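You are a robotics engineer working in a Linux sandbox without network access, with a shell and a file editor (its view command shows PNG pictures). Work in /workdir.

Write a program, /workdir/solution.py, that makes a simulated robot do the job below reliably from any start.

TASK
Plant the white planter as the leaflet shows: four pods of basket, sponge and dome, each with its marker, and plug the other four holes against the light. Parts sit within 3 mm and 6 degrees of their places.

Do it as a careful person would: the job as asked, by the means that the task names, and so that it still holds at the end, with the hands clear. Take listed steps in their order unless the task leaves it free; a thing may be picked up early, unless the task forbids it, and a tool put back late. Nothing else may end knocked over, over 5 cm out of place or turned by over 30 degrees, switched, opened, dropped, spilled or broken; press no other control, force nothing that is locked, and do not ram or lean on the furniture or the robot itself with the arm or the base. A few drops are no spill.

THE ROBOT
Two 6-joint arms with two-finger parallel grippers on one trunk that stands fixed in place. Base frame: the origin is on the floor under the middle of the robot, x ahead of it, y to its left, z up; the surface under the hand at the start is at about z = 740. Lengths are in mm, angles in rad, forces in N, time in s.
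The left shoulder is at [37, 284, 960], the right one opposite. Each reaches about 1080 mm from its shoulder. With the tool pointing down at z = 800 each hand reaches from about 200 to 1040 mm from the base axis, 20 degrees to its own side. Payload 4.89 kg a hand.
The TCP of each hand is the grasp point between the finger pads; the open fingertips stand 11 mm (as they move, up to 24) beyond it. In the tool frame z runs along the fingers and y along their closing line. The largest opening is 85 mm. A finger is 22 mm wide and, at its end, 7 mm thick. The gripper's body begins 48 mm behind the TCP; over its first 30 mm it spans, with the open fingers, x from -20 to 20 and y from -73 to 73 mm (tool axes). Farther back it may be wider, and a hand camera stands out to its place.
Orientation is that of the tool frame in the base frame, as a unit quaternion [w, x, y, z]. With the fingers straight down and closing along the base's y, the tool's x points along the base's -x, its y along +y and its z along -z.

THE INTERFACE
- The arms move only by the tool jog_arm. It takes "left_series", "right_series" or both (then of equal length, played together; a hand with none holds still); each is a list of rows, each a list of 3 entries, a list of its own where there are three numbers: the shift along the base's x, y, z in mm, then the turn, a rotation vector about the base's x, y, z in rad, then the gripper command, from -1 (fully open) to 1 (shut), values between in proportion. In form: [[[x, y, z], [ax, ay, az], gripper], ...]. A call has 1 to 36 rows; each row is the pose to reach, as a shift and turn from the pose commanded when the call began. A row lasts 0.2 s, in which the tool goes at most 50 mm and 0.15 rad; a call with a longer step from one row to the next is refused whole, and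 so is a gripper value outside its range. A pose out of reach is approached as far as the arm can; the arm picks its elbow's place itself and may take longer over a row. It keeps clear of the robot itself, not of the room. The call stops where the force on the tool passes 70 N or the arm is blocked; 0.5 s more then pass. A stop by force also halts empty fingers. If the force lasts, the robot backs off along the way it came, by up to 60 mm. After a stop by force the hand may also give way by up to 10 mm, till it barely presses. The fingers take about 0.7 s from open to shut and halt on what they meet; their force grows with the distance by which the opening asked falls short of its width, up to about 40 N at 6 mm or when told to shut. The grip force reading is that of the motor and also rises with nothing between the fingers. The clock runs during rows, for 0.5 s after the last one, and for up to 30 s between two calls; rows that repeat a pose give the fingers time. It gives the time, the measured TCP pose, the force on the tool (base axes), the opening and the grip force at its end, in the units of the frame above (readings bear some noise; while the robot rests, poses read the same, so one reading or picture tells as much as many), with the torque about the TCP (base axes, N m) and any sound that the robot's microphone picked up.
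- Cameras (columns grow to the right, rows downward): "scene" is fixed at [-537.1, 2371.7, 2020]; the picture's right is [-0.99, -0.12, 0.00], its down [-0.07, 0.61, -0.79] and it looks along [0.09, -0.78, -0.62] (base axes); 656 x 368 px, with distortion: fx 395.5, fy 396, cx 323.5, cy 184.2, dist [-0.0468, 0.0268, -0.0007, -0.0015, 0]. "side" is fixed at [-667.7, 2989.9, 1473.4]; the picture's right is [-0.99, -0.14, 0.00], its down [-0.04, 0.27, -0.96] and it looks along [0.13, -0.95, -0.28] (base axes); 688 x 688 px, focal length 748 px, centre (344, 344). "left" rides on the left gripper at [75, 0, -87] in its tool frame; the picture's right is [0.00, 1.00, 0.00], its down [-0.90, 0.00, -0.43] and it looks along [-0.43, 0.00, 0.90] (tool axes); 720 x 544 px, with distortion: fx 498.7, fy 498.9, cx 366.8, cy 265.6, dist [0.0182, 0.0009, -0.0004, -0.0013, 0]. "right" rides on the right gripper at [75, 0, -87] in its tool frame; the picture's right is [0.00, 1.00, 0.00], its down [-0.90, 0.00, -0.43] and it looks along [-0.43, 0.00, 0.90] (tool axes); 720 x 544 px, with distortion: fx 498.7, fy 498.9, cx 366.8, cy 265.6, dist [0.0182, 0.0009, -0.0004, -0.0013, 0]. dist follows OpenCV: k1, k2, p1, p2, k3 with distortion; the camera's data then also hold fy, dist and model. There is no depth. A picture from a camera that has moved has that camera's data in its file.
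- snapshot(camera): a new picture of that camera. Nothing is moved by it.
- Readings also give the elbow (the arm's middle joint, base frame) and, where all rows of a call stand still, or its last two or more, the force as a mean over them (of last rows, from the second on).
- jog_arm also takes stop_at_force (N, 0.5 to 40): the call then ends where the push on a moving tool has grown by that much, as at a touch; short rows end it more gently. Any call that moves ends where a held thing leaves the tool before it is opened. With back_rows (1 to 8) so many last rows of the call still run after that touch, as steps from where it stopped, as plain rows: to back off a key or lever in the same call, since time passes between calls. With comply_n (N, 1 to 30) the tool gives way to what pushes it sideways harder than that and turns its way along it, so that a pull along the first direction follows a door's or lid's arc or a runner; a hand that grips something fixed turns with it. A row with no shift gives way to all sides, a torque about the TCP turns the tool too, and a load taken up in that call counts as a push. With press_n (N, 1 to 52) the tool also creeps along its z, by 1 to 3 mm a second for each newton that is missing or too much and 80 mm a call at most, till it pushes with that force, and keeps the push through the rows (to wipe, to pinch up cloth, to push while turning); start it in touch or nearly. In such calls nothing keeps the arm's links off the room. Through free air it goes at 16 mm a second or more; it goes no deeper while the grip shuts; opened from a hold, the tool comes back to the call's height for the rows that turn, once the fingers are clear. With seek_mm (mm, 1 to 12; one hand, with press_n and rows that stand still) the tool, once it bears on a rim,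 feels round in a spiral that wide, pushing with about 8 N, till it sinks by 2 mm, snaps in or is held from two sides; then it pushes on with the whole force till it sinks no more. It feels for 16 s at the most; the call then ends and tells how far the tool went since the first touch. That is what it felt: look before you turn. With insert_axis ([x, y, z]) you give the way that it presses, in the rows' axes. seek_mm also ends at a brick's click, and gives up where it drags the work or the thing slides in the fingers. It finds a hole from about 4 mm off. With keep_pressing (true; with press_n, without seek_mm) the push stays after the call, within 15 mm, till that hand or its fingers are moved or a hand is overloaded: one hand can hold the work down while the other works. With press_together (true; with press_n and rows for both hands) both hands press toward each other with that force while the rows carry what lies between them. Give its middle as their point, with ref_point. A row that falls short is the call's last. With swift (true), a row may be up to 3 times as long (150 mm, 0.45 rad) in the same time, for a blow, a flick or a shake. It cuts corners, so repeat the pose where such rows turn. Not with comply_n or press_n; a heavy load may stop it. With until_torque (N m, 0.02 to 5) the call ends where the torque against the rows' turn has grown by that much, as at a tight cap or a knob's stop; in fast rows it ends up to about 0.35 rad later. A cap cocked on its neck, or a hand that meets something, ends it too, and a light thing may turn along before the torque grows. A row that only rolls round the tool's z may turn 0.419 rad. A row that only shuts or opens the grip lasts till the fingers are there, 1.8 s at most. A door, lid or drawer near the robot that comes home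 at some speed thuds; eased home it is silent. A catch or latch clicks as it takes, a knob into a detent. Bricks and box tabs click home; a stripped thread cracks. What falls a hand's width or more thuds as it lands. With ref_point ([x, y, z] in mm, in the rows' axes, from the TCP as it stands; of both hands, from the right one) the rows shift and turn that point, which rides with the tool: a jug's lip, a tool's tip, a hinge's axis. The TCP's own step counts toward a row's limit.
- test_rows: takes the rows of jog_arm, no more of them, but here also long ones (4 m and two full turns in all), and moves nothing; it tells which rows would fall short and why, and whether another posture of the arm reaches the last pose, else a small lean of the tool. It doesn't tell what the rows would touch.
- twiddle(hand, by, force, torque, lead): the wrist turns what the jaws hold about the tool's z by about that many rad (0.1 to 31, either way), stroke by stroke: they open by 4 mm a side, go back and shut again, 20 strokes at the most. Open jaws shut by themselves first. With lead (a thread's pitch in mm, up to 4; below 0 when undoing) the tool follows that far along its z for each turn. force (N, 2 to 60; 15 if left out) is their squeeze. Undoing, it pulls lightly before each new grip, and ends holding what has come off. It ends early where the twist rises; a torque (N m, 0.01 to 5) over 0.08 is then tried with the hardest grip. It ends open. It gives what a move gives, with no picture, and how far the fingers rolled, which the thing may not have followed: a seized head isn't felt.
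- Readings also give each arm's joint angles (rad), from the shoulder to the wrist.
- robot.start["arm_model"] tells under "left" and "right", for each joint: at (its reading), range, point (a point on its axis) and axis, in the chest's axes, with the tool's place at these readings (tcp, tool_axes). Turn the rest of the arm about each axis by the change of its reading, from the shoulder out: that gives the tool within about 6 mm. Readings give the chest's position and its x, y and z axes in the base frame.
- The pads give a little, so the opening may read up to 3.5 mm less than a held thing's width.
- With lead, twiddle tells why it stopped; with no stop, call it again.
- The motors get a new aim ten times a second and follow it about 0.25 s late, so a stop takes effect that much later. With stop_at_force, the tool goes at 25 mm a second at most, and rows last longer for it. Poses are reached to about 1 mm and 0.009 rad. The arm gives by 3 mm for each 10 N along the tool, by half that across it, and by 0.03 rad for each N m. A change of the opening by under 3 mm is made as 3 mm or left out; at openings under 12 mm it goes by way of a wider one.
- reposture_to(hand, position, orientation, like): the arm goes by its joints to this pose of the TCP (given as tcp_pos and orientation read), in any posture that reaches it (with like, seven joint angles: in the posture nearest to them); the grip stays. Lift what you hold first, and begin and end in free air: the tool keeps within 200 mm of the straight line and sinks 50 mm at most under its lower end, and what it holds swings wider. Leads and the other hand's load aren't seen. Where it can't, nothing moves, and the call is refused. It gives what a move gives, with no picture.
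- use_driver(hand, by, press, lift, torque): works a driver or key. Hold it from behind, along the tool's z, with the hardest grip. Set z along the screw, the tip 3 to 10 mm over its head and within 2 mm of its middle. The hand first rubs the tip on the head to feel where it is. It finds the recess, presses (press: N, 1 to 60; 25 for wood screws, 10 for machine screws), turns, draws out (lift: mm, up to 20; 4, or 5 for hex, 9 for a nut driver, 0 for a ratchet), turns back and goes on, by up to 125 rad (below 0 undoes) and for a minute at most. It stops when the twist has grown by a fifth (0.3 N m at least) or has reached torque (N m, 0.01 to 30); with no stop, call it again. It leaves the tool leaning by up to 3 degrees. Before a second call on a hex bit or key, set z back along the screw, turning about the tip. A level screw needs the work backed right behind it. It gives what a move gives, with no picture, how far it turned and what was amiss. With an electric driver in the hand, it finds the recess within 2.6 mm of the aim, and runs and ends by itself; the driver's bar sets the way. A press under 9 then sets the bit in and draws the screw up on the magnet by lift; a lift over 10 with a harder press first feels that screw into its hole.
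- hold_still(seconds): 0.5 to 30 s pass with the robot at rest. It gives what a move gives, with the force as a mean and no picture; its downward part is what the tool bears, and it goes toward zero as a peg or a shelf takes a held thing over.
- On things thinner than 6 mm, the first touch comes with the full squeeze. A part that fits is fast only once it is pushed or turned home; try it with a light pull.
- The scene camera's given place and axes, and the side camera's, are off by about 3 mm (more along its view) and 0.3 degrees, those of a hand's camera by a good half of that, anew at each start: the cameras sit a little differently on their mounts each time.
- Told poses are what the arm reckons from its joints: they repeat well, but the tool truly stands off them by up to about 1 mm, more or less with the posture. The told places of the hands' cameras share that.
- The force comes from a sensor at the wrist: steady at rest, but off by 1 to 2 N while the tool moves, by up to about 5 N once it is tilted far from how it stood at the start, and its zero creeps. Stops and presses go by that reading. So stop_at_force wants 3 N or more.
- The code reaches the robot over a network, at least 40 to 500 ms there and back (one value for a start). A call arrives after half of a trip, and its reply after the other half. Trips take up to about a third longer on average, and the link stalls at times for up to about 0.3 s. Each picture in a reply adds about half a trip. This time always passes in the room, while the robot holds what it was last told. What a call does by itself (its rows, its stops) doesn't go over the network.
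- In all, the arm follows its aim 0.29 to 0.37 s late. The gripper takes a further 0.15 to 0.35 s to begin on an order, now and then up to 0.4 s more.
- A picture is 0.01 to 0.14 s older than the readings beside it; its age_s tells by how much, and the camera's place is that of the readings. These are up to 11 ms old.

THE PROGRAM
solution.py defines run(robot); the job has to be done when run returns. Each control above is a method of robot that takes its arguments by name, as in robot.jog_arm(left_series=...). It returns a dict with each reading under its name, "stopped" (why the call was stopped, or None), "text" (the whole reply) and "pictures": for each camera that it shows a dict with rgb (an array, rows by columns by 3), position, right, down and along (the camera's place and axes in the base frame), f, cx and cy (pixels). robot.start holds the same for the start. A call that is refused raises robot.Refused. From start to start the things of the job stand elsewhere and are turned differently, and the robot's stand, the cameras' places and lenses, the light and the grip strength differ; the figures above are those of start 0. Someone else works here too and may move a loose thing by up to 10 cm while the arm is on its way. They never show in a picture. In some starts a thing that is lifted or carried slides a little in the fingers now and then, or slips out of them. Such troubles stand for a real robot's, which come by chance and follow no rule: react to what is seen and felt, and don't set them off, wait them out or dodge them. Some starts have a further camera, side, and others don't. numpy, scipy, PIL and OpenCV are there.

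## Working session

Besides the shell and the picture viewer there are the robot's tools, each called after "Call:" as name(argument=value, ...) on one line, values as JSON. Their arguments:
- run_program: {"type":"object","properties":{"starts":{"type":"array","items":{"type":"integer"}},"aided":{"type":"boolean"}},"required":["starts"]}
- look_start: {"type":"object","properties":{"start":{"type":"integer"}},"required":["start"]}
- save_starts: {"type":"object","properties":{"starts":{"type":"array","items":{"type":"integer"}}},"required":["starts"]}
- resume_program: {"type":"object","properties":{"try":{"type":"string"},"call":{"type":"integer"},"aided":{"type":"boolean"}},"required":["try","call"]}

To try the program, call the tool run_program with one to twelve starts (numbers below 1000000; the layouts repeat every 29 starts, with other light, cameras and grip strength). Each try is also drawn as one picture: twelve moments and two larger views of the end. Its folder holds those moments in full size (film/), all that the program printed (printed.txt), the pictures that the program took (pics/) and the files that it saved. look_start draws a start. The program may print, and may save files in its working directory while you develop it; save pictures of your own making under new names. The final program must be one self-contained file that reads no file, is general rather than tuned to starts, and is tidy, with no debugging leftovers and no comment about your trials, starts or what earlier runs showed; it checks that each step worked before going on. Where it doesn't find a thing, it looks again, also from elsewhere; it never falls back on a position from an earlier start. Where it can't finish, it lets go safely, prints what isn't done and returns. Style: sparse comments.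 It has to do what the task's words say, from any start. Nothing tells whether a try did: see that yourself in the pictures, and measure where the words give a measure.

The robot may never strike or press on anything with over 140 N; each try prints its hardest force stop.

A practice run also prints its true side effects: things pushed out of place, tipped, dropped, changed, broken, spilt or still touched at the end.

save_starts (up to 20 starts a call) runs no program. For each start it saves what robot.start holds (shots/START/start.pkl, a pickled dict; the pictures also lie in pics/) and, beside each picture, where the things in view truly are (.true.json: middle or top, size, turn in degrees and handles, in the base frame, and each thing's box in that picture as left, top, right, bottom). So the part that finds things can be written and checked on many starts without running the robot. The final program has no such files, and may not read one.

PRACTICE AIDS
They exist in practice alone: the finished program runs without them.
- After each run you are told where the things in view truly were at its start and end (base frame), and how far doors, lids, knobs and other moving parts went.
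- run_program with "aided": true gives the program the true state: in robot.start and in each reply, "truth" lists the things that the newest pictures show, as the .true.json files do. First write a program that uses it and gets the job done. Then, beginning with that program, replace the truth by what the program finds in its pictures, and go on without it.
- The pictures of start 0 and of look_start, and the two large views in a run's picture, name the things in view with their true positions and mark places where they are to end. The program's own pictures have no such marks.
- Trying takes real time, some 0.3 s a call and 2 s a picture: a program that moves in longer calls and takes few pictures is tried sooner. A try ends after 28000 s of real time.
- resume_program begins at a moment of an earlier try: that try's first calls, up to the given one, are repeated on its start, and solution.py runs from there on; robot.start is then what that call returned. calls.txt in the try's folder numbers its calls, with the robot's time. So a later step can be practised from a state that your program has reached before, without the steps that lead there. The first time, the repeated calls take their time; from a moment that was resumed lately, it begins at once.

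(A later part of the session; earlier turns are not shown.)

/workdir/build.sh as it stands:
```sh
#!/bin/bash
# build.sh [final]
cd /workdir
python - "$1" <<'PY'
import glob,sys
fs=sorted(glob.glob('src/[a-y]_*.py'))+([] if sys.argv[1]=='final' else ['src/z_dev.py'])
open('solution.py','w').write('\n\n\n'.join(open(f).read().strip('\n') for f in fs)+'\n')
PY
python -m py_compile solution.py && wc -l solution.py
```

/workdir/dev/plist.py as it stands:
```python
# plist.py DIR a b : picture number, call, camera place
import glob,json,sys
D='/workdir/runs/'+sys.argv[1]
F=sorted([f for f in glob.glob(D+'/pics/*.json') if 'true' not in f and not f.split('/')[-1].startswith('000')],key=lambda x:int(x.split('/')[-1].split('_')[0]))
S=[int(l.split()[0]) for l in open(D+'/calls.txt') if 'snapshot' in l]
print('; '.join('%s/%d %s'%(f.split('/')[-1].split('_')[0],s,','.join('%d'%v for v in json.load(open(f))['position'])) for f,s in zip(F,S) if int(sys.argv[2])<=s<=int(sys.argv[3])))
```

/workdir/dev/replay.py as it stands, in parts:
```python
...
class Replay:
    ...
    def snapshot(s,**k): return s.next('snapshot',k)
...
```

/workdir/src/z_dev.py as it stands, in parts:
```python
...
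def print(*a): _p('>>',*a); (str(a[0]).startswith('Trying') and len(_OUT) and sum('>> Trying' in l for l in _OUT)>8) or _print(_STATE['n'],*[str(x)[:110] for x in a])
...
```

Call:
resume_program(try="060_start434", call=256, aided=true)

```text
start 434: the program ran to its end; ended at 587 s after 1 calls; force stops 0; side effects: pl dome is still touched; picture: runs/061_start434/film.png
truly, at the start (base frame, mm): white planter middle [590.0, 19.0, 787.0], turned 99.0 degrees; pod basket middle [444.0, 186.0, 755.0], turned 12.0 degrees; sown peat sponge middle [451.0, 326.0, 768.0], turned -90.0 degrees; pod dome middle [410.0, -189.0, 760.0], turned -176.0 degrees; hole plug middle [440.0, -275.0, 759.0], turned 67.0 degrees; basil marker middle [451.0, -384.0, 794.0], turned -90.0 degrees; pod basket middle [523.0, 251.0, 773.0], turned -90.0 degrees; sown peat sponge middle [523.0, 326.0, 768.0], turned -90.0 degrees; pod dome middle [491.0, -184.0, 756.0], turned -87.0 degrees; hole plug middle [523.0, -317.0, 759.0], turned -65.0 degrees; dill marker middle [523.0, -384.0, 794.0], turned -90.0 degrees; pod basket middle [595.0, 251.0, 773.0], turned -90.0 degrees; sown peat sponge middle [611.0, 383.0, 750.0], turned -38.0 degrees; pod dome middle [614.0, -188.0, 757.0], turned -101.0 degrees; hole plug middle [595.0, -317.0, 759.0], turned -40.0 degrees; thyme marker middle [595.0, -384.0, 794.0], turned -90.0 degrees
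truly, at the end (base frame, mm): white planter middle [590.0, 19.0, 787.0], turned 99.0 degrees; pod basket middle [639.0, -94.0, 810.0], turned 72.0 degrees; sown peat sponge middle [544.0, 111.0, 807.0], turned -111.0 degrees; basil marker middle [451.0, -384.0, 794.0], turned -90.0 degrees; pod basket middle [544.0, 110.0, 810.0], turned -111.0 degrees; sown peat sponge middle [619.0, 49.0, 807.0], turned -111.0 degrees; pod dome middle [566.0, -32.0, 844.0], turned -156.0 degrees; hole plug middle [523.0, -317.0, 759.0], turned -65.0 degrees; dill marker middle [523.0, -384.0, 794.0], turned -90.0 degrees; pod basket middle [618.0, 49.0, 810.0], turned -111.0 degrees; sown peat sponge middle [639.0, -94.0, 807.0], turned 168.0 degrees; pod dome middle [639.0, -93.0, 848.0], turned 173.0 degrees; hole plug middle [595.0, -317.0, 759.0], turned -40.0 degrees; thyme marker middle [595.0, -384.0, 794.0], turned -90.0 degrees; pod basket middle [566.0, -32.0, 810.0], turned -126.0 degrees; sown peat sponge middle [567.0, -31.0, 807.0], turned -125.0 degrees
1, 0.04, 0.0], 'right_grip_width': 33.2, 'right_gripper_force': 2.4, 'right_joint angles': [0.314, 0.559, 0.0, 1.587, 2.138, 1.578, 0.113], 'right_elbow': [272.1, -343.9, 1320.1], "right joints allow a turn about the tool's z of": [2.793, -3.142]}
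{'name': 'white planter', 'centre': [590.0, 19.0, 787.0], 'size': [315.0, 150.0, 95.0], 'yaw': 99.0, 'tilt': 0, 'foot_top_z': [740.0, 835.0]}
{'name': 'pod basket', 'centre': [639.0, -94.0, 810.0], 'size': [42.0, 40.0, 48.0], 'yaw': 72.0, 'tilt': 0, 'foot_top_z': [786.0, 834.0]}
{'name': 'sown peat sponge', 'centre': [544.0, 111.0, 807.0], 'size': [25.0, 24.0, 38.0], 'yaw': -111.0, 'tilt': 0, 'foot_top_z': [787.0, 826.0]}
{'name': 'pod dome', 'centre': [410.0, -189.0, 760.0], 'size': [39.0, 39.0, 32.0], 'yaw': -176.0, 'tilt': 30, 'foot_top_z': [734.0, 785.0]}
{'name': 'hole plug', 'centre': [440.0, -275.0, 759.0], 'size': [39.0, 39.0, 20.0], 'yaw': 67.0, 'tilt': 0, 'foot_top_z': [749.0, 769.0]}
{'name': 'basil marker', 'centre': [451.0, -384.0, 794.0], 'size': [28.0, 11.0, 86.0], 'yaw': -90.0, 'tilt': 0, 'foot_top_z': [751.0, 837.0]}
{'name': 'pod basket', 'centre': [544.0, 110.0, 810.0], 'size': [42.0, 40.0, 48.0], 'yaw': -111.0, 'tilt': 0, 'foot_top_z': [786.0, 834.0]}
{'name': 'sown peat sponge', 'centre': [619.0, 49.0, 807.0], 'size': [25.0, 24.0, 38.0], 'yaw': -111.0, 'tilt': 0, 'foot_top_z': [787.0, 826.0]}
{'name': 'pod dome', 'centre': [566.0, -32.0, 844.0], 'size': [39.0, 39.0, 32.0], 'yaw': -156.0, 'tilt': 0, 'foot_top_z': [828.0, 860.0]}
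{'name': 'hole plug', 'centre': [523.0, -317.0, 759.0], 'size': [39.0, 39.0, 20.0], 'yaw': -65.0, 'tilt': 0, 'foot_top_z': [749.0, 769.0]}
{'name': 'dill marker', 'centre': [523.0, -384.0, 794.0], 'size': [28.0, 11.0, 86.0], 'yaw': -90.0, 'tilt': 0, 'foot_top_z': [751.0, 837.0]}
{'name': 'pod basket', 'centre': [618.0, 49.0, 810.0], 'size': [42.0, 40.0, 48.0], 'yaw': -111.0, 'tilt': 0, 'foot_top_z': [786.0, 834.0]}
{'name': 'sown peat sponge', 'centre': [639.0, -94.0, 807.0], 'size': [25.0, 24.0, 38.0], 'yaw': 168.0, 'tilt': 0, 'foot_top_z': [787.0, 826.0]}
{'name': 'pod dome', 'centre': [639.0, -93.0, 848.0], 'size': [39.0, 39.0, 32.0], 'yaw': 173.0, 'tilt': 12, 'foot_top_z': [828.0, 868.0]}
{'name': 'hole plug', 'centre': [595.0, -317.0, 759.0], 'size': [39.0, 39.0, 20.0], 'yaw': -40.0, 'tilt': 0, 'foot_top_z': [749.0, 769.0]}
{'name': 'thyme marker', 'centre': [595.0, -384.0, 794.0], 'size': [28.0, 11.0, 86.0], 'yaw': -90.0, 'tilt': 0, 'foot_top_z': [751.0, 837.0]}
```

```bash
cd /workdir; head -c 1500 runs/061_start434/printed.txt; echo; cat > solution.py <<'EOF'
import numpy as np
def run(robot):
    s = robot.start
    print({k: v for k, v in s.items() if k in ("stopped", "right_tcp_pos", "right_orientation", "right_force", "right_grip_width", "right_gripper_force")})
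    r = robot.snapshot(camera="right")
    for t in r.get("truth", []):
        if t["name"] == "pod dome": print(t)
EOF
python dev/plist.py 060_start434 236 262
```

```text
{'stopped': "stopped in row 7 (right hand): the force on the tool changed by as much as was asked; the commanded pose now lies on the row's line, as far along as the tool got", 'text': "time: 586.9\nleft_tcp_pos: [420.3, 419.5, 1119.7]\nleft_orientation: [0.001, -0.001, 1.0, 0.0]\nleft_force: [0.0, -0.3, -0.4]\nleft_torque: [0.04, 0.01, 0.0]\nleft_grip_width: 85.1\nleft_gripper_force: 0.1\nleft_joint angles: [-0.38, -0.38, 0.0, 1.934, 1.553, 1.571, -0.379]\nleft_elbow: [-84.1, 354.9, 1354.9]\nright_tcp_pos: [639.8, -92.4, 864.8]\nright_orientation: [-0.002, -0.1, 0.995, -0.004]\nright_force: [0.4, -0.2, 0.4]\nright_torque: [0.01, 0.04, 0.0]\nright_grip_width: 33.2\nright_gripper_force: 2.4\nright_joint angles: [0.314, 0.559, 0.0, 1.587, 2.138, 1.578, 0.113]\nright_elbow: [272.1, -343.9, 1320.1]\nright joints allow a turn about the tool's z of: [2.793, -3.142]\nchest position: [-0.1, -0.2, 960.1]\nchest axes: [[1.0, 0.0, 0.0], [0.0, 1.0, 0.0], [0.0, 0.0, 1.0]]\nstopped in row 7 (right hand): the force on the tool changed by as much as was asked; the commanded pose now lies on the row's line, as far along as the tool got", 'right_tcp_pos': [639.8, -92.4, 864.8], 'right_orientation': [-0.002, -0.1, 0.995, -0.004], 'right_force': [0.4, -0.2, 0.4], 'right_torque': [0.01, 0.04, 0.0], 'right_grip_width': 33.2, 'right_gripper_force': 2.4, 'right_joint angles': [0.314, 0.559, 0.0, 1.587, 2.138, 1.578, 0.113], 'right_elbow': [272.1, -343.9, 1320.1], "right joints allow a turn about the
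279/238 507,-278,897; 281/240 686,-310,898; 284/243 594,-170,954; 289/247 621,-252,908; 294/252 462,-240,952; 296/254 567,-108,978; 303/260 526,-244,907; 305/262 691,-103,907
```

Call:
resume_program(try="060_start434", call=255, aided=true)

```text
start 434: the program ran to its end; ended at 585 s after 1 calls; force stops 0; side effects: pl dome is still touched; picture: runs/062_start434/film.png
truly, at the start (base frame, mm): white planter middle [590.0, 19.0, 787.0], turned 99.0 degrees; pod basket middle [444.0, 186.0, 755.0], turned 12.0 degrees; sown peat sponge middle [451.0, 326.0, 768.0], turned -90.0 degrees; pod dome middle [410.0, -189.0, 760.0], turned -176.0 degrees; hole plug middle [440.0, -275.0, 759.0], turned 67.0 degrees; basil marker middle [451.0, -384.0, 794.0], turned -90.0 degrees; pod basket middle [523.0, 251.0, 773.0], turned -90.0 degrees; sown peat sponge middle [523.0, 326.0, 768.0], turned -90.0 degrees; pod dome middle [491.0, -184.0, 756.0], turned -87.0 degrees; hole plug middle [523.0, -317.0, 759.0], turned -65.0 degrees; dill marker middle [523.0, -384.0, 794.0], turned -90.0 degrees; pod basket middle [595.0, 251.0, 773.0], turned -90.0 degrees; sown peat sponge middle [611.0, 383.0, 750.0], turned -38.0 degrees; pod dome middle [614.0, -188.0, 757.0], turned -101.0 degrees; hole plug middle [595.0, -317.0, 759.0], turned -40.0 degrees; thyme marker middle [595.0, -384.0, 794.0], turned -90.0 degrees
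truly, at the end (base frame, mm): white planter middle [590.0, 19.0, 787.0], turned 99.0 degrees; pod basket middle [641.0, -94.0, 810.0], turned 72.0 degrees; sown peat sponge middle [544.0, 111.0, 807.0], turned -111.0 degrees; basil marker middle [451.0, -384.0, 794.0], turned -90.0 degrees; pod basket middle [544.0, 110.0, 810.0], turned -111.0 degrees; sown peat sponge middle [619.0, 49.0, 807.0], turned -111.0 degrees; pod dome middle [566.0, -32.0, 844.0], turned -156.0 degrees; hole plug middle [523.0, -317.0, 759.0], turned -65.0 degrees; dill marker middle [523.0, -384.0, 794.0], turned -90.0 degrees; pod basket middle [618.0, 49.0, 810.0], turned -111.0 degrees; sown peat sponge middle [641.0, -94.0, 807.0], turned 168.0 degrees; pod dome middle [639.0, -94.0, 853.0], turned 174.0 degrees; hole plug middle [595.0, -317.0, 759.0], turned -40.0 degrees; thyme marker middle [595.0, -384.0, 794.0], turned -90.0 degrees; pod basket middle [566.0, -32.0, 810.0], turned -126.0 degrees; sown peat sponge middle [567.0, -31.0, 807.0], turned -125.0 degrees
{'stopped': None, 'right_tcp_pos': [639.2, -93.5, 871.5], 'right_orientation': [-0.001, -0.1, 0.995, 0.0], 'right_force': [0.7, -0.2, 0.3], 'right_grip_width': 33.2, 'right_gripper_force': 2.0}
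{'name': 'pod dome', 'centre': [410.0, -189.0, 760.0], 'size': [39.0, 39.0, 32.0], 'yaw': -176.0, 'tilt': 30, 'foot_top_z': [734.0, 785.0]}
{'name': 'pod dome', 'centre': [566.0, -32.0, 844.0], 'size': [39.0, 39.0, 32.0], 'yaw': -156.0, 'tilt': 0, 'foot_top_z': [828.0, 860.0]}
{'name': 'pod dome', 'centre': [639.0, -94.0, 853.0], 'size': [39.0, 39.0, 32.0], 'yaw': 174.0, 'tilt': 3, 'foot_top_z': [836.0, 870.0]}
```

```bash
cd /workdir; ./build.sh final >/dev/null; cmp solution.py solution_final_v3.py && echo same; cat src/e_parts.py
```

```text
same
# ---------------------------------------------------------------- parts

# profile: convex pieces as (radius, height) about the part's middle; plate: the fin or flag as (half width, from, to);
# seat: height of the middle once in place; hue: a marker's colour as (pale, green).
Kind = namedtuple("Kind", "name half profile plate seat hue")
BASKET = Kind("basket", 24, [[(10.25, -24), (14.75, 21.5)], [(20.75, 21.5), (20.75, 24)]], None, DECK - 21.5, None)
SPONGE = Kind("sponge", 19, [[(8, -19), (11.75, 19)]], None, DECK - 25, None)
DOME = Kind("dome", 16, [[(12.3, -16), (12.3, -9.7)], [(19.5, -9.7), (19.5, -8.5)],
                         [(16.5, -8.5), (16.2, 5), (14, 11.5), (7.5, 15.2), (1, 16)]], None, DECK + 12, None)
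PLUG = Kind("plug", 10, [[(13.5, -10), (13.5, -2.6)], [(19.4, -2.6), (19.4, -1)]], (12.5, -1, 9.5), DECK + 3.5, None)
MARKERS = [Kind(name + " marker", 43, [[(1.5, -43), (3.25, -36), (3.25, -15)], [(5.5, -15), (5.5, -12.5)],
                                       [(2.5, -12.5), (2.5, 22)]], (14, 22, 43), DECK + 15, hue)
           for name, hue in (("basil", (-0.28, 0.95)), ("dill", (-1.0, 0.76)), ("thyme", (0.62, -0.82)),
                             ("mint", (-1.25, 0.19)))]
ROUND = (BASKET, DOME, PLUG)
KINDS = {kind.name: kind for kind in (BASKET, SPONGE, DOME, PLUG, *MARKERS)}
RING = circle(28)


def pieces_of(kind, cut):
    """The convex pieces of a part as point sets, without what lies below the cut."""
    pieces = []
    for piece in kind.profile:
        radii, heights = np.transpose(piece)
        if heights[-1] > cut:
            heights_left = np.unique(np.maximum(heights, cut))
            pieces.append(np.vstack([RING * np.interp(h, heights, radii) + h * Z for h in heights_left]))
    if kind.plate:
        half, low, high = kind.plate
        arch = [[half * x, side, low + (high - low) * y] for x, y, _ in circle(16)[:9] for side in (-1.2, 1.2)]
        pieces.append(np.array(arch) if kind is PLUG else box_corners((-half, -1.5, low), (half, 1.5, high)))
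    return pieces


def corner_distance(a, b):
    """The signed distance from a square corner, given those from its two faces."""
    return np.hypot(np.maximum(a, 0), np.maximum(b, 0)) + np.minimum(np.maximum(a, b), 0)


class Part:
    """A part's middle p and its axes R; cut is the height up to which it is sunk in a hole."""

    def __init__(self, kind, p, R, cut=-99.0):
        self.kind, self.p, self.R, self.cut = kind, np.array(p, float), R, cut
        self.pieces = pieces_of(kind, cut)
        self.misfit = 0.0

    def moved(self, p, R):
        other = copy.copy(self)
        other.p, other.R = p, R
        return other

    @property
    def axis(self):
        return self.R[:, 2]

    @property
    def tilt(self):
        return angle(self.axis, Z)

    def points(self):
        return self.p + np.vstack(self.pieces) @ self.R.T

    def distance(self, points):
        height = (points - self.p) @ self.axis
        radius = np.sqrt(np.maximum(((points - self.p) ** 2).sum(axis=-1) - height ** 2, 0))
        plate = [[(self.kind.plate[0], h) for h in self.kind.plate[1:]]] if self.kind.plate else []
        result = np.inf
        for piece in self.kind.profile + plate:
            radii, heights = np.transpose(piece)
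            beyond = np.maximum(heights[0] - height, height - heights[-1])
            result = np.minimum(result, corner_distance(radius - np.interp(height, heights, radii), beyond))
        return result


def nearest_hue(pale, green):
    """The number of the marker colour that is closest, and how much of it there is."""
    hues = np.array([marker.hue for marker in MARKERS], np.float32)
    along = np.stack([pale, green], axis=-1) @ unit(hues).T.astype(np.float32)
    nearest = along.argmax(axis=-1)
    return nearest, along.max(axis=-1) / np.linalg.norm(hues, axis=1)[nearest]


def read_rings(views, planter):
    """Which slot has the ring of which marker's colour."""
    points = placed(np.vstack([slot + 6.7 * RING for slot in SLOTS]), planter)
    samples = np.array([[sample(view.seen(image), view.project(points)) for image in (view.pale, view.green)]
                        for view in views])
    colours = known_mean(samples.reshape(len(views), 2, len(SLOTS), -1), (0, 3), 0).T
    ringed = np.argsort(-np.linalg.norm(colours - np.median(colours, axis=0), axis=1))[:4]
    hues = unit([marker.hue for marker in MARKERS])
    order = max(itertools.permutations(ringed), key=lambda slots: (unit(colours[list(slots)]) * hues).sum())
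    return {marker.name: int(slot) for marker, slot in zip(MARKERS, order)}


def colour_of(view, marker):
    nearest, strength = nearest_hue(view.pale, view.green)
    return ramp(strength, 0.32, 0.62) * (nearest == MARKERS.index(marker))


def against_wood(view, kind):
    """How much each pixel looks like this kind of part rather than like wood."""
    if kind.hue:
        unlike_shade = ramp(view.bright - view.paler / 2, -0.85, -0.5) if kind.hue[0] < -0.5 else 1
        return colour_of(view, kind) * unlike_shade
    if kind is SPONGE:
        peat = ramp(view.paler - 1.5 * view.green, 0.08, 0.26) * ramp(-view.bright, 0.15, 0.5)
        return np.maximum(peat, ramp(-view.bright, 1.2, 1.7) * ramp(view.green, 0.12, 0.04))
    if kind is PLUG:
        return np.maximum(ramp(view.paler, 0.12, 0.36), ramp(-view.bright, 1.3, 1.8))
    return ramp(view.paler, 0.12, 0.36) if kind is BASKET else ramp(view.paler, 0.1, 0.3)


def against_deck(view, kind, bare):
    """The same for a marker or a sponge against the grey deck, of which the bare pixels are given."""
    colours = view.pale, view.green
    plain = bare & (np.hypot(*(image - np.median(np.r_[image[bare], 0]) for image in colours)) < 0.2)
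    pale, green = (image - surrounding(image, plain) for image in colours)
    if kind.hue:
        return colour_of(view, kind) * ramp(np.hypot(pale, green), 0.25, 0.45)
    return ramp(-pale, 0.1, 0.24) * (green < 0.05)


class Patch:
    """The piece of a view around one part, in which outlines are drawn and compared."""

    def __init__(self, view, image, part, size):
        self.view, self.size = view, size
        self.mm = 2 * (np.hypot(part.kind.half, 20) + 12) / size
        self.scale = norm(part.p - view.at) / view.focal[0] / self.mm
        self.origin = view.project(part.p) - size / 2 / self.scale
        warp = np.column_stack([np.eye(2), -self.origin]) * self.scale
        target = cv2.warpAffine(image, warp, (size, size), borderValue=np.nan)
        self.known, self.target = np.isfinite(target).astype(np.float32), np.nan_to_num(target)
        if part.kind is BASKET:
            slot = cv2.getStructuringElement(cv2.MORPH_ELLIPSE, (int(5 / self.mm) * 2 + 1,) * 2)
            self.target = cv2.morphologyEx(self.target, cv2.MORPH_CLOSE, slot)

    def draw(self, part):
        mask = np.zeros((self.size, self.size), np.float32)
        pixels = ((self.view.project(part.points()) - self.origin) * self.scale).astype(np.float32)
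        start = 0
        for piece in part.pieces:
            hull = cv2.convexHull(pixels[start:start + len(piece)])[:, 0]
            hull -= 0.4 * np.sign(hull - hull.mean(axis=0))
            cv2.fillConvexPoly(mask, (hull * 16).round().astype(np.int32), 1.0, shift=4)
            start += len(piece)
        return mask * self.known


def misfit(patches, part):
    """0 where the outline matches the pictures, 1 where it covers nothing like the part."""
    wrong = area = 0
    for patch in patches:
        drawn = patch.draw(part)
        near = cv2.dilate(drawn, np.ones((int(4 / patch.mm) * 2 + 1,) * 2, np.uint8))
        wrong += (abs(drawn - patch.target) * near).sum() * patch.mm ** 2
        area += drawn.sum() * patch.mm ** 2
    return wrong / area if area > 60 else 1.0


def unexplained(patches, part):
    return sum((patch.draw(part) * (1 - 2 * patch.target)).sum() * patch.mm ** 2 for patch in patches)


def shifted(part, step):
    return part.moved(part.p + step[:3], Rotation.from_rotvec(step[3:]).as_matrix() @ part.R)


def free_moves(part):
    """Unit steps (shift, rotation) in all the ways that change a part's outline."""
    lever = 1 / max(part.kind.half, 20)
    turns = part.R.T[:3 if part.kind.hue else 2] * lever * np.array([[1], [1], [3]])[:3 if part.kind.hue else 2]
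    return np.vstack([np.eye(6)[:3], np.column_stack([0 * turns, turns])])


def fit_outline(patches, part, moves, blurs, stiffness=0.0):
    """Gauss-Newton steps along the given moves; stiffness pulls each of them back to the start."""
    gone = np.zeros(len(moves))
    stiffness = np.eye(len(moves)) * stiffness
    for width in blurs:
        step = max(0.6 * width, 0.5)
        trials = [(shifted(part, move * step), shifted(part, -move * step)) for move in moves]
        normal, pull = stiffness + 0.02 * np.eye(len(moves)), -stiffness @ gone
        for patch in patches:
            def soft(image):
                return cv2.GaussianBlur(image, (0, 0), max(width / patch.mm, 0.9)).ravel() * patch.mm
            slopes = np.array([soft(patch.draw(a) - patch.draw(b)) for a, b in trials]) / (2 * step)
            normal = normal + width * slopes @ slopes.T
            pull = pull + width * slopes @ soft(patch.target * patch.known - patch.draw(part))
        change = np.linalg.solve(normal + 0.02 * np.diag(np.diag(normal)), pull)
        change *= min(1, 3 * width / max(norm(change), 1e-9))
        part, gone = shifted(part, change @ moves), gone + change
    return part


def pointing(axis, side=None):
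    x = across(axis)[0] if side is None else unit(side - axis * (side @ axis))
    return np.column_stack([x, np.cross(axis, x), axis])


def poses_to_try(kind, spot):
    """A part turned every way, each with the bulk of it at the spot."""
    bulk = {"basket": 7, "sponge": 2, "dome": 0, "plug": -3}.get(kind.name, 14)
    model = Part(kind, spot, np.eye(3))
    for tilt, count in ((0, 1), (30, 6), (58, 10), (86, 24 if kind.hue else 14), (110, 10), (145, 5), (180, 1)):
        for azimuth in np.arange(count) * 360 / count:
            axis = leaning(azimuth, tilt)
            yield model.moved(spot - bulk * axis, pointing(axis, heading(azimuth + 90)))


def fin_direction(views, plug):
    """The plug turned so that its x runs along the edges that show on its disc."""
    u, v = np.meshgrid(*[np.arange(-17, 17.1, 0.5)] * 2)
    points = plug.p + np.dstack([u, v, np.ones_like(u)]) @ plug.R.T
    doubled = 0
    for view in views:
        down, right = np.gradient(blur(sample(view.seen(view.light), view.project(points)), 1.5))
        doubled += np.nansum((right + 1j * down) ** 2 * (np.hypot(u, v) < 12.5))
    return plug.moved(plug.p, plug.R @ turn(Z, np.degrees(np.angle(doubled)) / 2 + 90))


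def flange_of(kind):
    """The radius and the height of a round part's flange."""
    return np.mean(kind.profile[1], axis=0)


class Rims:
    """Tells how well the circular rims of a round part lie on the edges in some views.

    A guess is the middle of the part's flange followed by 20 times its axis."""

    def __init__(self, views, kind, masks=None):
        self.views, self.kind = views, kind
        self.radius, self.height = flange_of(kind)
        masks = list(zip(views, masks or [~view.hidden for view in views]))
        self.edges = {width: [self.edge_field(view, mask, width) for view, mask in masks] for width in (2.2, 1.2)}

    @staticmethod
    def edge_field(view, mask, width):
        """Each pixel's edge strength and doubled direction within the mask, as the two parts of a complex number."""
        weight = mask + np.float32(1e-6)
        slopes = [np.gradient(blur(image * weight, width) / blur(weight, width)) for image in (view.light, view.pale)]
        doubled = sum((right + 1j * down) ** 2 for down, right in slopes) + 1e-12
        doubled *= np.sqrt(np.minimum(np.sqrt(abs(doubled)) * width / 0.05, 1)) / abs(doubled)
        return view.seen(doubled.real, ~mask), view.seen(doubled.imag, ~mask)

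    def busiest(self, spots, count):
        """The spots around which the views show the most edges."""
        density = []
        for view, field in zip(self.views, self.edges[2.2]):
            strength = np.hypot(*field)
            mean = blur(np.nan_to_num(strength) ** 4, 20) / (blur(np.isfinite(strength) * np.float32(1), 20) + 0.05)
            density.append(sample(mean, view.project(spots)))
        return spots[np.argsort(-known_mean(np.sqrt(density), 0, 0))[:count]]

    def ring(self, middles, axes, radius, width):
        u = unit(np.cross(axes, [0.3, 0.9, 0.1]))
        points = middles[:, None] + radius * circle(32)[:, :2] @ np.stack([u, np.cross(axes, u)], axis=1)
        scores = []
        for view, (real, imaginary) in zip(self.views, self.edges[width]):
            pixels = view.project(points)
            chords = (np.roll(pixels, 1, axis=1) - np.roll(pixels, -1, axis=1)) @ [1, 1j] + 1e-6
            normals = -chords ** 2 / abs(chords) / abs(chords).mean(axis=1, keepdims=True)
            agreement = sample(real, pixels) * normals.real + sample(imaginary, pixels) * normals.imag
            scores.append(np.where(np.isnan(agreement), 0.3 * abs(normals), agreement).mean(axis=1))
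        return np.array(scores)

    def score(self, guesses, width=1.2):
        middles, axes = guesses[:, :3], unit(guesses[:, 3:])
        (spigot, foot), below = self.kind.profile[0][0], 0.4
        if self.kind is not BASKET:
            below = self.ring(middles + (foot - self.height) * axes, axes, spigot, width)
        if self.kind is PLUG:
            below = np.where([((view.at - middles) * axes).sum(axis=1) < 0 for view in self.views], below, 0.4)
        return (0.7 * self.ring(middles, axes, self.radius, width) + 0.3 * below).mean(axis=0)

    def guess(self, part):
        return np.r_[part.p + self.height * part.axis, 20 * part.axis]

    def refined(self, guess):
        """The part that fits best near this guess, and its score."""
        for width in (2.2, 1.2):
            guess, score = climb(lambda some: self.score(some, width), guess, [0.45 * width] * 6, rounds=4, tries=80)
        axis = unit(guess[3:])
        part = Part(self.kind, guess[:3] - self.height * axis, pointing(axis))
        return fin_direction(self.views, part) if self.kind is PLUG else part, score


def edge_share(views, part, others, play, foot=None):
    """The share of the part's outline, beyond the foot, that shows as an edge, the part being off by play at most."""
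    steps = np.arange(-3.6, 3.7, 0.4)
    shifts = play * np.vstack([np.zeros(3), 0.5 * circle(6), circle(12)])
    hits = []
    for view in views:
        mask = view.outlines([part]).astype(np.float32)
        border = (mask > cv2.erode(mask, np.ones((3, 3)))) & (True if foot is None else ~view.outline(foot))
        outward = -unit(np.dstack(np.gradient(blur(mask, 1.5)))[border][:, ::-1])
        scale = view.focal[0] / norm(part.p - view.at)
        lines = np.argwhere(border)[:, None, ::-1] + outward[:, None] * steps[:, None] * scale
        hidden = view.outlines([other for other in others if norm(other.p - view.at) < norm(part.p - view.at)], grow=2)
        if len(lines):
            slope = np.linalg.norm([np.gradient(sample(view.seen(image, hidden), lines), steps, axis=1)
                                    for image in (view.light, view.pale, view.green)], axis=0)
            expected = outward @ (view.project(part.p + shifts) - view.project(part.p)).T / scale
            least = np.maximum(0.04, 0.3 * slope.max(axis=1, keepdims=True))
            peaks = (slope >= ndimage.maximum_filter1d(slope, 7)) & (slope > least)
            found = (peaks[..., None] & (abs(steps[:, None] - expected[:, None]) < 1.0)).any(axis=1)
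            hits += list(found[np.isfinite(slope).all(axis=1)])
    return np.mean(hits, axis=0).max() if len(hits) > 40 else 0.0


def peat_tint(views, mouth):
    """How much browner than a basket's flange the inside of its mouth is, and what share of the flange peat hides."""
    inside = np.vstack([mouth - 4 * Z + radius * RING for radius in (3, 5, 7)])
    tints, hidden = [], [0]
    for view in views:
        flange = view.project(mouth + 17.75 * circle(60))
        brown, light = view.seen(-view.pale - 1.5 * view.green), sample(view.seen(view.light), flange)
        if np.isfinite(light).mean() > 0.5:
            white = known_mean(sample(brown, flange)[light >= np.nanmedian(light)])
            tints.append(known_mean(sample(brown, view.project(inside))) - white)
            hidden.append(np.mean((sample(brown, flange) > white + 0.35) & (light < np.nanmedian(light) - 0.4)))
    return known_mean(np.array(tints), default=0), max(hidden)


def spots_of(views, images, levels, size):
    """Places, the plainest first, at which all views show something of about this size."""
    volume = []
    for z in levels:
        points = np.dstack([GROUND, np.full(GROUND.shape[:2], z)])
        values = np.array([sample(image, view.project(points)) for view, image in zip(views, images)])
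        agreed = np.nansum(values, axis=0) / np.maximum(np.isfinite(values).sum(axis=0) + 0.3, 2.3)
        volume.append(blur(agreed.astype(np.float32) ** 2, size / CELL))
    volume = np.array(volume)
    peaks = np.argwhere((volume == ndimage.maximum_filter(volume, (9, 5, 5))) & (volume > 0.25))
    return [np.r_[GROUND[i, j], levels[k]] for k, i, j in sorted(peaks, key=lambda peak: -volume[tuple(peak)])]


def thickened(image, size):
    return cv2.dilate(np.nan_to_num(image), np.ones((size, size))) + 0 * image


def kinds_by_brightness(views, images, spot):
    """The round kinds, the likeliest first: baskets are lighter than the wood, plugs darker, domes about as light."""
    shown = np.concatenate([view.bright[view.outline(spot + 19 * RING) & (np.nan_to_num(image) > 0.8)]
                            for view, image in zip(views, images)] + [[0]])
    if np.median(shown) < -0.45:
        return PLUG, DOME, BASKET
    return (BASKET, DOME, PLUG) if np.percentile(shown, 80) > 0.38 else (DOME, BASKET, PLUG)


def parts_distance(points, parts, reach):
    """The distance to the nearest part, as far as that is under reach."""
    flat = np.reshape(points, (-1, 3))
    result = np.full(len(flat), float(reach))
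    for part in parts:
        near = ((flat - part.p) ** 2).sum(axis=1) < (reach + part.kind.half + 10) ** 2
        if near.any():
            result[near] = np.minimum(result[near], part.distance(flat[near]))
    return result.reshape(np.shape(points)[:-1])
```

```bash
cd /workdir; python dev/plist.py 060_start434 305 330; cat dev/offl.py; cat dev/replay.py; cat src/z_dev.py
```

```text
351/305 517,-4,930; 357/311 429,153,1101; 359/313 429,-114,1101; 361/315 332,-183,901; 363/317 389,-365,930; 366/320 407,-342,912; 373/326 492,-229,959; 375/328 619,45,978
# views rebuilt from the pictures of a try without hooks
import sys,glob,json,pickle,types; sys.path.insert(0,'/workdir'); import numpy as np, cv2
src=''.join(open('/workdir/src/'+f).read() for f in 'a_base.py b_arm.py c_view.py d_fixtures.py e_parts.py f_room.py g_plan.py h_job.py'.split())
exec(compile(src,'sol','exec'),globals())
def arms_of(hooked):
    start=pickle.load(open('/workdir/runs/%s/log.pkl'%hooked,'rb'))[0][2]
    A={n:Arm(types.SimpleNamespace(start=start),n) for n in('left','right')}
    for n,a in A.items(): a.offset=np.array(start['pictures'][n]['position'])-(a.at+a.axes@CAMERA_AT)
    return A
def view_of(D,A,n,opening=85.):
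    f=glob.glob('/workdir/runs/%s/pics/%03d_*.png'%(D,n))[0]; a=A[f[:-4].split('_')[-1]]
    pic=json.load(open(f[:-3]+'json')); pic['rgb']=cv2.imread(f)[...,::-1].copy()
    a.axes=camera_turn(pic).T@a.camera_axes; a.at=np.array(pic['position'])-a.offset-a.axes@CAMERA_AT; a.opening=opening
    return View(a,pic)
import sys,glob,pickle,json,numpy as np,cv2
sys.path.insert(0,'/workdir/dev')
import lib
from lib import *
class Run:
    def __init__(s,name):
        s.dir=glob.glob('/workdir/runs/%s*'%name)[0]; s.L=pickle.load(open(s.dir+'/log.pkl','rb'))
        F=sorted([x for x in glob.glob(s.dir+'/pics/*.png') if not x.split('/')[-1].startswith('000')],key=lambda x:int(x.split('/')[-1].split('_')[0]))
        s.N=dict(zip([i for i,l in enumerate(s.L) if l[0]=='snapshot'],F))
    def reply(s,i):
        o=dict(s.L[i][2])
        if i in s.N:
            cam=s.L[i][1]['camera']; o['pictures']={cam:dict(o['pictures'][cam],rgb=cv2.imread(s.N[i])[:,:,::-1].copy())}
        return o
    def truth(s,i):
        while not s.L[i][2].get('truth'): i-=1
        return s.L[i][2]['truth']
    def state(s,i):
        "job state saved by the dev hooks at or before call i"
        S=pickle.load(open(s.dir+'/states.pkl','rb')); return S[max(k for k in S if k<=i)]
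class Done(BaseException): pass
class Replay:
    Refused=RuntimeError
    def __init__(s,run,until=10**9): s.run=run; s.start=run.L[0][2]; s.i=0; s.until=until
    def next(s,n,k):
        s.i+=1
        if s.i>s.until or s.i>=len(s.run.L) or s.run.L[s.i][0]!=n: raise Done
        return s.run.reply(s.i)
    def jog_arm(s,**k): return s.next('jog_arm',k)
    def snapshot(s,**k): return s.next('snapshot',k)
def job_at(run,until):
    r=Replay(run,until); j=Job(r)
    try: j.plant()
    except Done: pass
    return j,r.i
def view_at(run,j,i):
    k=i
    cam=run.L[i][1]['camera']; arm=getattr(j,cam)
    while run.L[k][0]=='snapshot': k-=1
    arm.read(run.L[k][2]); r=Replay(run); r.i=i-1; arm.robot=r
    return arm.look()
def part_of(t): return t and Part(KINDS[t[0]],t[1],t[2],t[3])
def case(run,i):
    "job, arm and view as they were at snapshot i, built with the present code"
    if not hasattr(run,'S'): run.S=pickle.load(open(run.dir+'/states.pkl','rb'))
    s=run.S[i]; j=Job(Replay(run)); r=j.room=Room.__new__(Room)
    r.planter,r.table,r.leaflet,r.set=s['planter'],s['table'],s['leaflet'],set(s['set']); j.colours=s['colours']; r.decoys=[]
    r.boards={k:(BASKET_BOARD if k>0 else DOME_BOARD,p) for k,p in s['boards'].items()}; r.loose=[part_of(t) for t in s['loose']]
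    for a in(j.left,j.right):
        a.mount_error,a.wood,h,a.asked=s['arms'][a.name]; a.held=part_of(h)
    v=view_at(run,j,i); v.arm.p,v.arm.R=v.tool
    return j,v.arm,v
def snaps(run,inside):
    if not hasattr(run,'S'): run.S=pickle.load(open(run.dir+'/states.pkl','rb'))
    return [i for i,s in run.S.items() if s and inside in s['stack']]
def true_of(run,i,q):
    T=run.L[i][2].get('truth') or []; T=T['things'] if isinstance(T,dict) else T
    c=[t for t in T if q.kind.name.split()[0] in t['name'] and 'board' not in t['name'] and norm(q.p-t['centre'])<45]
    return min(c,key=lambda t:norm(q.p-t['centre'])) if c else None
def group(run,i,fn):
    "job and the views of the run of snapshots inside fn that ends at or before call i"
    S=[k for k in snaps(run,fn) if k<=i]; ks=[S[-1]]
    for k in S[-2::-1]:
        if ks[0]-k<=3 and len(ks)<(4 if fn=='examine' else 3): ks.insert(0,k)
        else: break
    j,arm,_=case(run,ks[0]); j.arm=arm
    return j,[view_at(run,j,k) for k in ks],ks
# ======== DEV HOOKS (not in the final program)
import pickle as _pk, time as _tm, traceback as _tb, sys as _sys
_LOG=[]; _T0=_tm.time(); _STATE={'n':0,'truth':None,'t':0,'job':None}; _STATES={}; _OUT=[]
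def _plain(q): return q and (q.kind.name,q.p.copy(),q.R.copy(),q.cut)
def _state():
    j=_STATE['job']; r=j and j.room
    if not r: return None
    fr=_sys._getframe(2); names=[]
    while fr: names.append(fr.f_code.co_name); fr=fr.f_back
    return dict(planter=r.planter.copy(),table=r.table,leaflet=r.leaflet,boards={k:v[1].copy() for k,v in r.boards.items()},set=set(r.set),loose=[_plain(q) for q in r.loose],colours=dict(j.colours),stack=names,
        arms={a.name:(a.mount_error.copy(),a.wood,_plain(a.held),a.asked) for a in(j.left,j.right)})
class _Rec:
    def __init__(s,r): s.r=r; s.start=r.start; s.Refused=r.Refused; _LOG.append(('start',None,s.slim(r.start)))
    def slim(s,o):
        o=dict(o); o['pictures']={k:{a:b for a,b in v.items() if a!='rgb'} for k,v in (o.get('pictures') or {}).items()}; return o
    def __getattr__(s,n):
        f=getattr(s.r,n)
        def g(**k):
            o=f(**k); _STATE['n']+=1; _STATE['t']=o.get('time',_STATE['t']); _LOG.append((n,k,s.slim(o)))
            if n=='snapshot': _STATES[_STATE['n']]=_state()
            if o.get('truth'): _STATE['truth']=o['truth']
            if o.get('stopped'): _p('   stopped:',o['stopped'][:70])
            if 'heard' in o['text']: _p('   heard:',o['text'].partition('heard:')[2].partition('\n')[0])
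            return o
        return g
def _p(*a): _OUT.append('[%d %.0f] '%(_STATE['n'],_STATE['t'])+' '.join(map(str,a)))
_print=print
def print(*a): _p('>>',*a); (str(a[0]).startswith('Trying') and len(_OUT) and sum('>> Trying' in l for l in _OUT)>8) or _print(_STATE['n'],*[str(x)[:110] for x in a])
def _d(q): return '%s %s t%.0f az%.0f m%.2f%s'%(q.kind.name[:6],q.p.round(1).tolist(),q.tilt,np.degrees(np.arctan2(q.axis[1],q.axis[0])),q.misfit,' sunk' if q.cut>-99 else '')
def _true(q):
    T=_STATE['truth']
    if not T: return None
    T=T['things'] if isinstance(T,dict) else T
    c=[t for t in T if q.kind.name.split()[0] in t['name'] and 'board' not in t['name'] and norm(q.p-t['centre'])<45]
    return min(c,key=lambda t:norm(q.p-t['centre'])) if c else None
def _tr(q):
    t=_true(q); return ' | true d%s t%d y%d'%((q.p-t['centre']).round(1).tolist(),t['tilt'],t['yaw']) if t else ''
def _wrap(o,n,after):
    f=getattr(o,n,None) if not isinstance(o,dict) else o.get(n)
    if f is None: return
    def g(*a,**k):
        t=_tm.time(); r=f(*a,**k)
        try: after(r,_tm.time()-t,*a,**k)
        except Exception: _p(_tb.format_exc())
        return r
    if isinstance(o,dict): o[n]=g
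    else: setattr(o,n,g)
_G=globals()
_wrap(Arm,'read',lambda r,t,a,reply:setattr(a,'force',np.array(reply[a.name+'_force'],float)))
_wrap(_G,'edge_share',lambda r,t,*a,**k:_STATE.update(share=round(float(r),2)))
_wrap(_G,'peat_tint',lambda r,t,*a,**k:_STATE.update(tint=np.round(r,2)))
_wrap(Job,'__init__',lambda r,t,j,*a:_STATE.update(job=j))
_wrap(Job,'examine',lambda r,t,*a,**k:_p('examine',_d(r),_tr(r)))
def _loose(j): return ' '.join('%s(%d,%d t%d m%.2f)'%(q.kind.name[:4],q.p[0],q.p[1],q.tilt,q.misfit) for q in j.room.loose[::-1])
_wrap(Job,'scan',lambda r,t,j,*a:_p('scan',j.arm.name,j.room.boards[j.arm.sign][1].round(),_loose(j)))
_wrap(Job,'look_around',lambda r,t,j,spot,*a,**k:_p('look_around',j.arm.name,np.round(spot),'%.0fs'%t,_loose(j)))
_wrap(Job,'calibrate',lambda r,t,j:_p('calibrate',j.room.planter.round(1),j.arm.mount_error[:3].round(1),j.colours.values()))
_wrap(_G,'plan_grasp',lambda r,t,room,arm,part,*a:_p('plan',r and 'c%.1f w%s open%d tool tilt %.0f lean %.0f twist %.0f site %s'%(r.cost,r.grip.width,r.opening,angle(r.R[:,2],-Z),angle(r.R[:,2],-part.axis),arm.posture(r.p,r.R).twist,r.site),'%.1fs'%t))
_wrap(Job,'take',lambda r,t,j,part,plan:_p('took ask%.1f w%.1f f%.1f'%(j.arm.asked,j.arm.opening,j.arm.squeeze),j.arm.held.p.round(1)))
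def _inh(arm,view):
    q=arm.carried(*view.tool); t=_true(q)
    return '| true-prior(tool) %s t%d/%.0f'%(((t['centre']-q.p)@view.tool[1]).round(1).tolist(),t['tilt'],q.tilt) if t else ''
_wrap(Job,'measure_held',lambda r,t,j,view,*a:_p('held',(r.p-j.arm.held.p).round(1),'rot%.1f'%(angle(r.axis,j.arm.held.axis)),_inh(j.arm,view)))
_wrap(_G,'fit_planter',lambda r,t,views,pose,*a,**k:k.get('doubt') and _p('deck',(r[0]-pose).round(2),r[1]))
_wrap(Room,'in_place',lambda r,t,room,views,kind,site:_p('in_place',kind.name,site,r,_STATE.get('tint' if kind is SPONGE else 'share'),_tr(room.seated(kind,site))))
_wrap(Room,'fit_rims',lambda r,t,room,rims,g,patches=(),others=():patches or _p('  rims',_d(r),'%.0fs'%t,_tr(r)))
_wrap(Job,'search',lambda r,t,j,kind,start,reach:_p('searched',kind.name,np.round(start),reach,'lacking',j.room.lacking(kind)))
class _Abort(BaseException): pass
_LIMIT={'calls':1700,'streak':7}
def _watch():
    tail=[l for l in _OUT if '>> Trying' in l or '] release' in l and 'sunk' not in l and _seat(l)][-_LIMIT['streak']:]
    if _STATE['n']>_LIMIT['calls'] or len(tail)==_LIMIT['streak'] and all('>> Trying' in l for l in tail): raise _Abort
def _seat(l): return float(l.split(']')[1].split(',')[-1])>800
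_wrap(Job,'look_around',lambda *a,**k:_watch())
_wrap(_G,'plan_grasp',lambda *a,**k:_watch())
_f=Job.let_go
def _lg(j,opening):
    arm=j.arm
    if arm.held is not None: _p('release',_d(arm.carried(arm.at,arm.axes)),'F',arm.force.round(1).tolist(),'w%.1f'%arm.opening)
    _f(j,opening)
Job.let_go=_lg
_run=run
def run(robot):
    try: _run(_Rec(robot))
    except _Abort: _print('ABORT')
    except Exception: _print(_tb.format_exc()[-700:]); _p(_tb.format_exc())
    finally:
        _p('end real %.0fs cpu %.0fs'%(_tm.time()-_T0,_tm.process_time()))
        if type(robot).__name__!='Replay':
            _pk.dump(_LOG,open('log.pkl','wb')); _pk.dump(_STATES,open('states.pkl','wb')); open('dev.txt','w').write('\n'.join(_OUT)+'\n')
```

```bash
cd /workdir; python - <<'EOF'
import cv2,glob,numpy as np
D='runs/060_start434/pics/'
im=[]
for n in (357,359):
    a=cv2.imread(glob.glob(D+'%03d_*.png'%n)[0]).astype(np.float32)
    a=(255*np.clip(a/np.percentile(a,99.5),0,1)**0.75).astype(np.uint8)
    im.append(cv2.resize(a[100:400,100:640],None,fx=1.6,fy=1.6,interpolation=cv2.INTER_CUBIC))
cv2.imwrite('pics/m.png',np.vstack(im))
EOF
grep -h "release dome" runs/04[0-9]_*/dev.txt runs/05[0-9]_*/dev.txt 2>/dev/null | awk '{print $7}' | tr -d ']' | python -c "
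import sys,numpy as np
v=np.array([float(x) for x in sys.stdin if x.strip()]); v=v[v>835]; print(len(v)); print(np.histogram(v,np.arange(840,850,0.5)))"; grep -h "release dome" runs/042_*/dev.txt | head -5
```

```text
222
(array([  0,   0,   0,   0,   0,   0,   1,  59, 123,  38,   1,   0,   0,
         0,   0,   0,   0,   0,   0]), array([840. , 840.5, 841. , 841.5, 842. , 842.5, 843. , 843.5, 844. ,
       844.5, 845. , 845.5, 846. , 846.5, 847. , 847.5, 848. , 848.5,
       849. , 849.5]))
[222 484] release dome [589.6, -49.7, 844.3] t0 az-32 m0.00 F [-0.6, 0.1, -0.3] w33.1
[240 520] release dome [650.0, -124.2, 844.0] t0 az137 m0.00 F [0.1, -0.6, 0.0] w32.8
[259 561] release dome [656.4, 20.0, 844.0] t0 az-17 m0.00 F [-0.4, -0.1, 0.5] w33.1
[277 602] release dome [595.5, 93.9, 844.3] t0 az148 m0.00 F [-0.3, 0.3, 0.0] w33.7
[225 533] release dome [518.4, -19.6, 844.3] t0 az-115 m0.00 F [0.2, 0.6, 0.0] w33.7
```

View /workdir/pics/m.png

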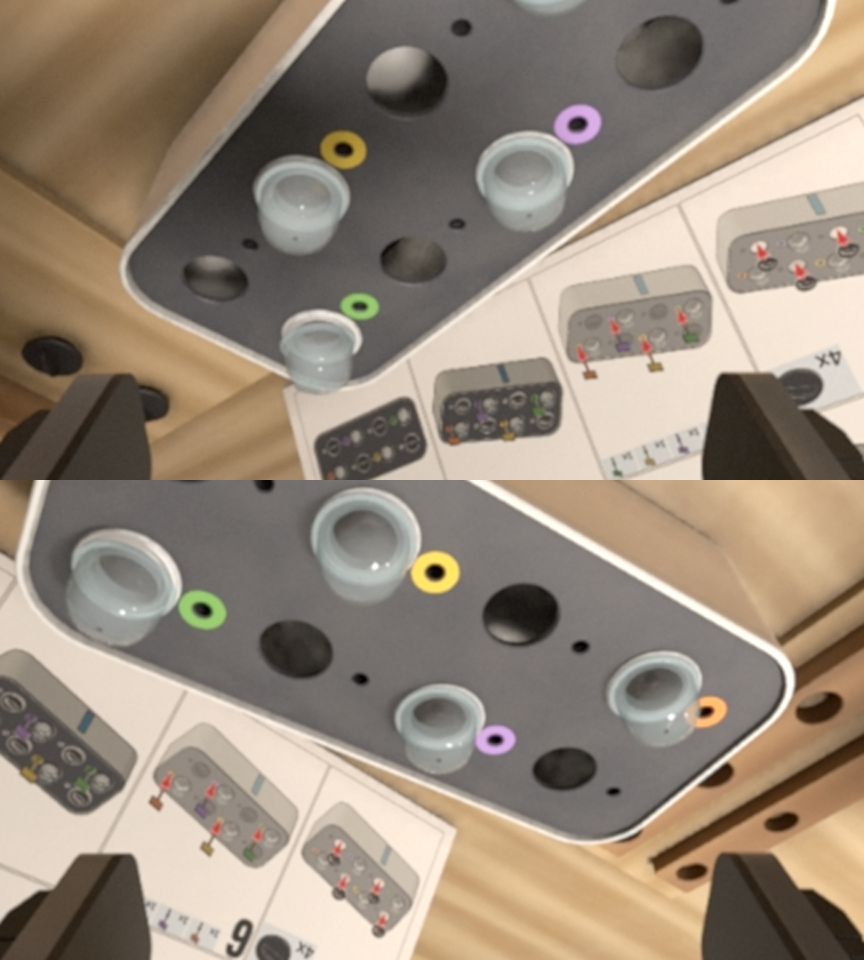

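Call:
save_starts(starts=[434])

```text
shots/434: start.pkl, pics/000_scene.true.json, pics/000_right.true.json, pics/000_left.true.json, pics/000_side.true.json
```

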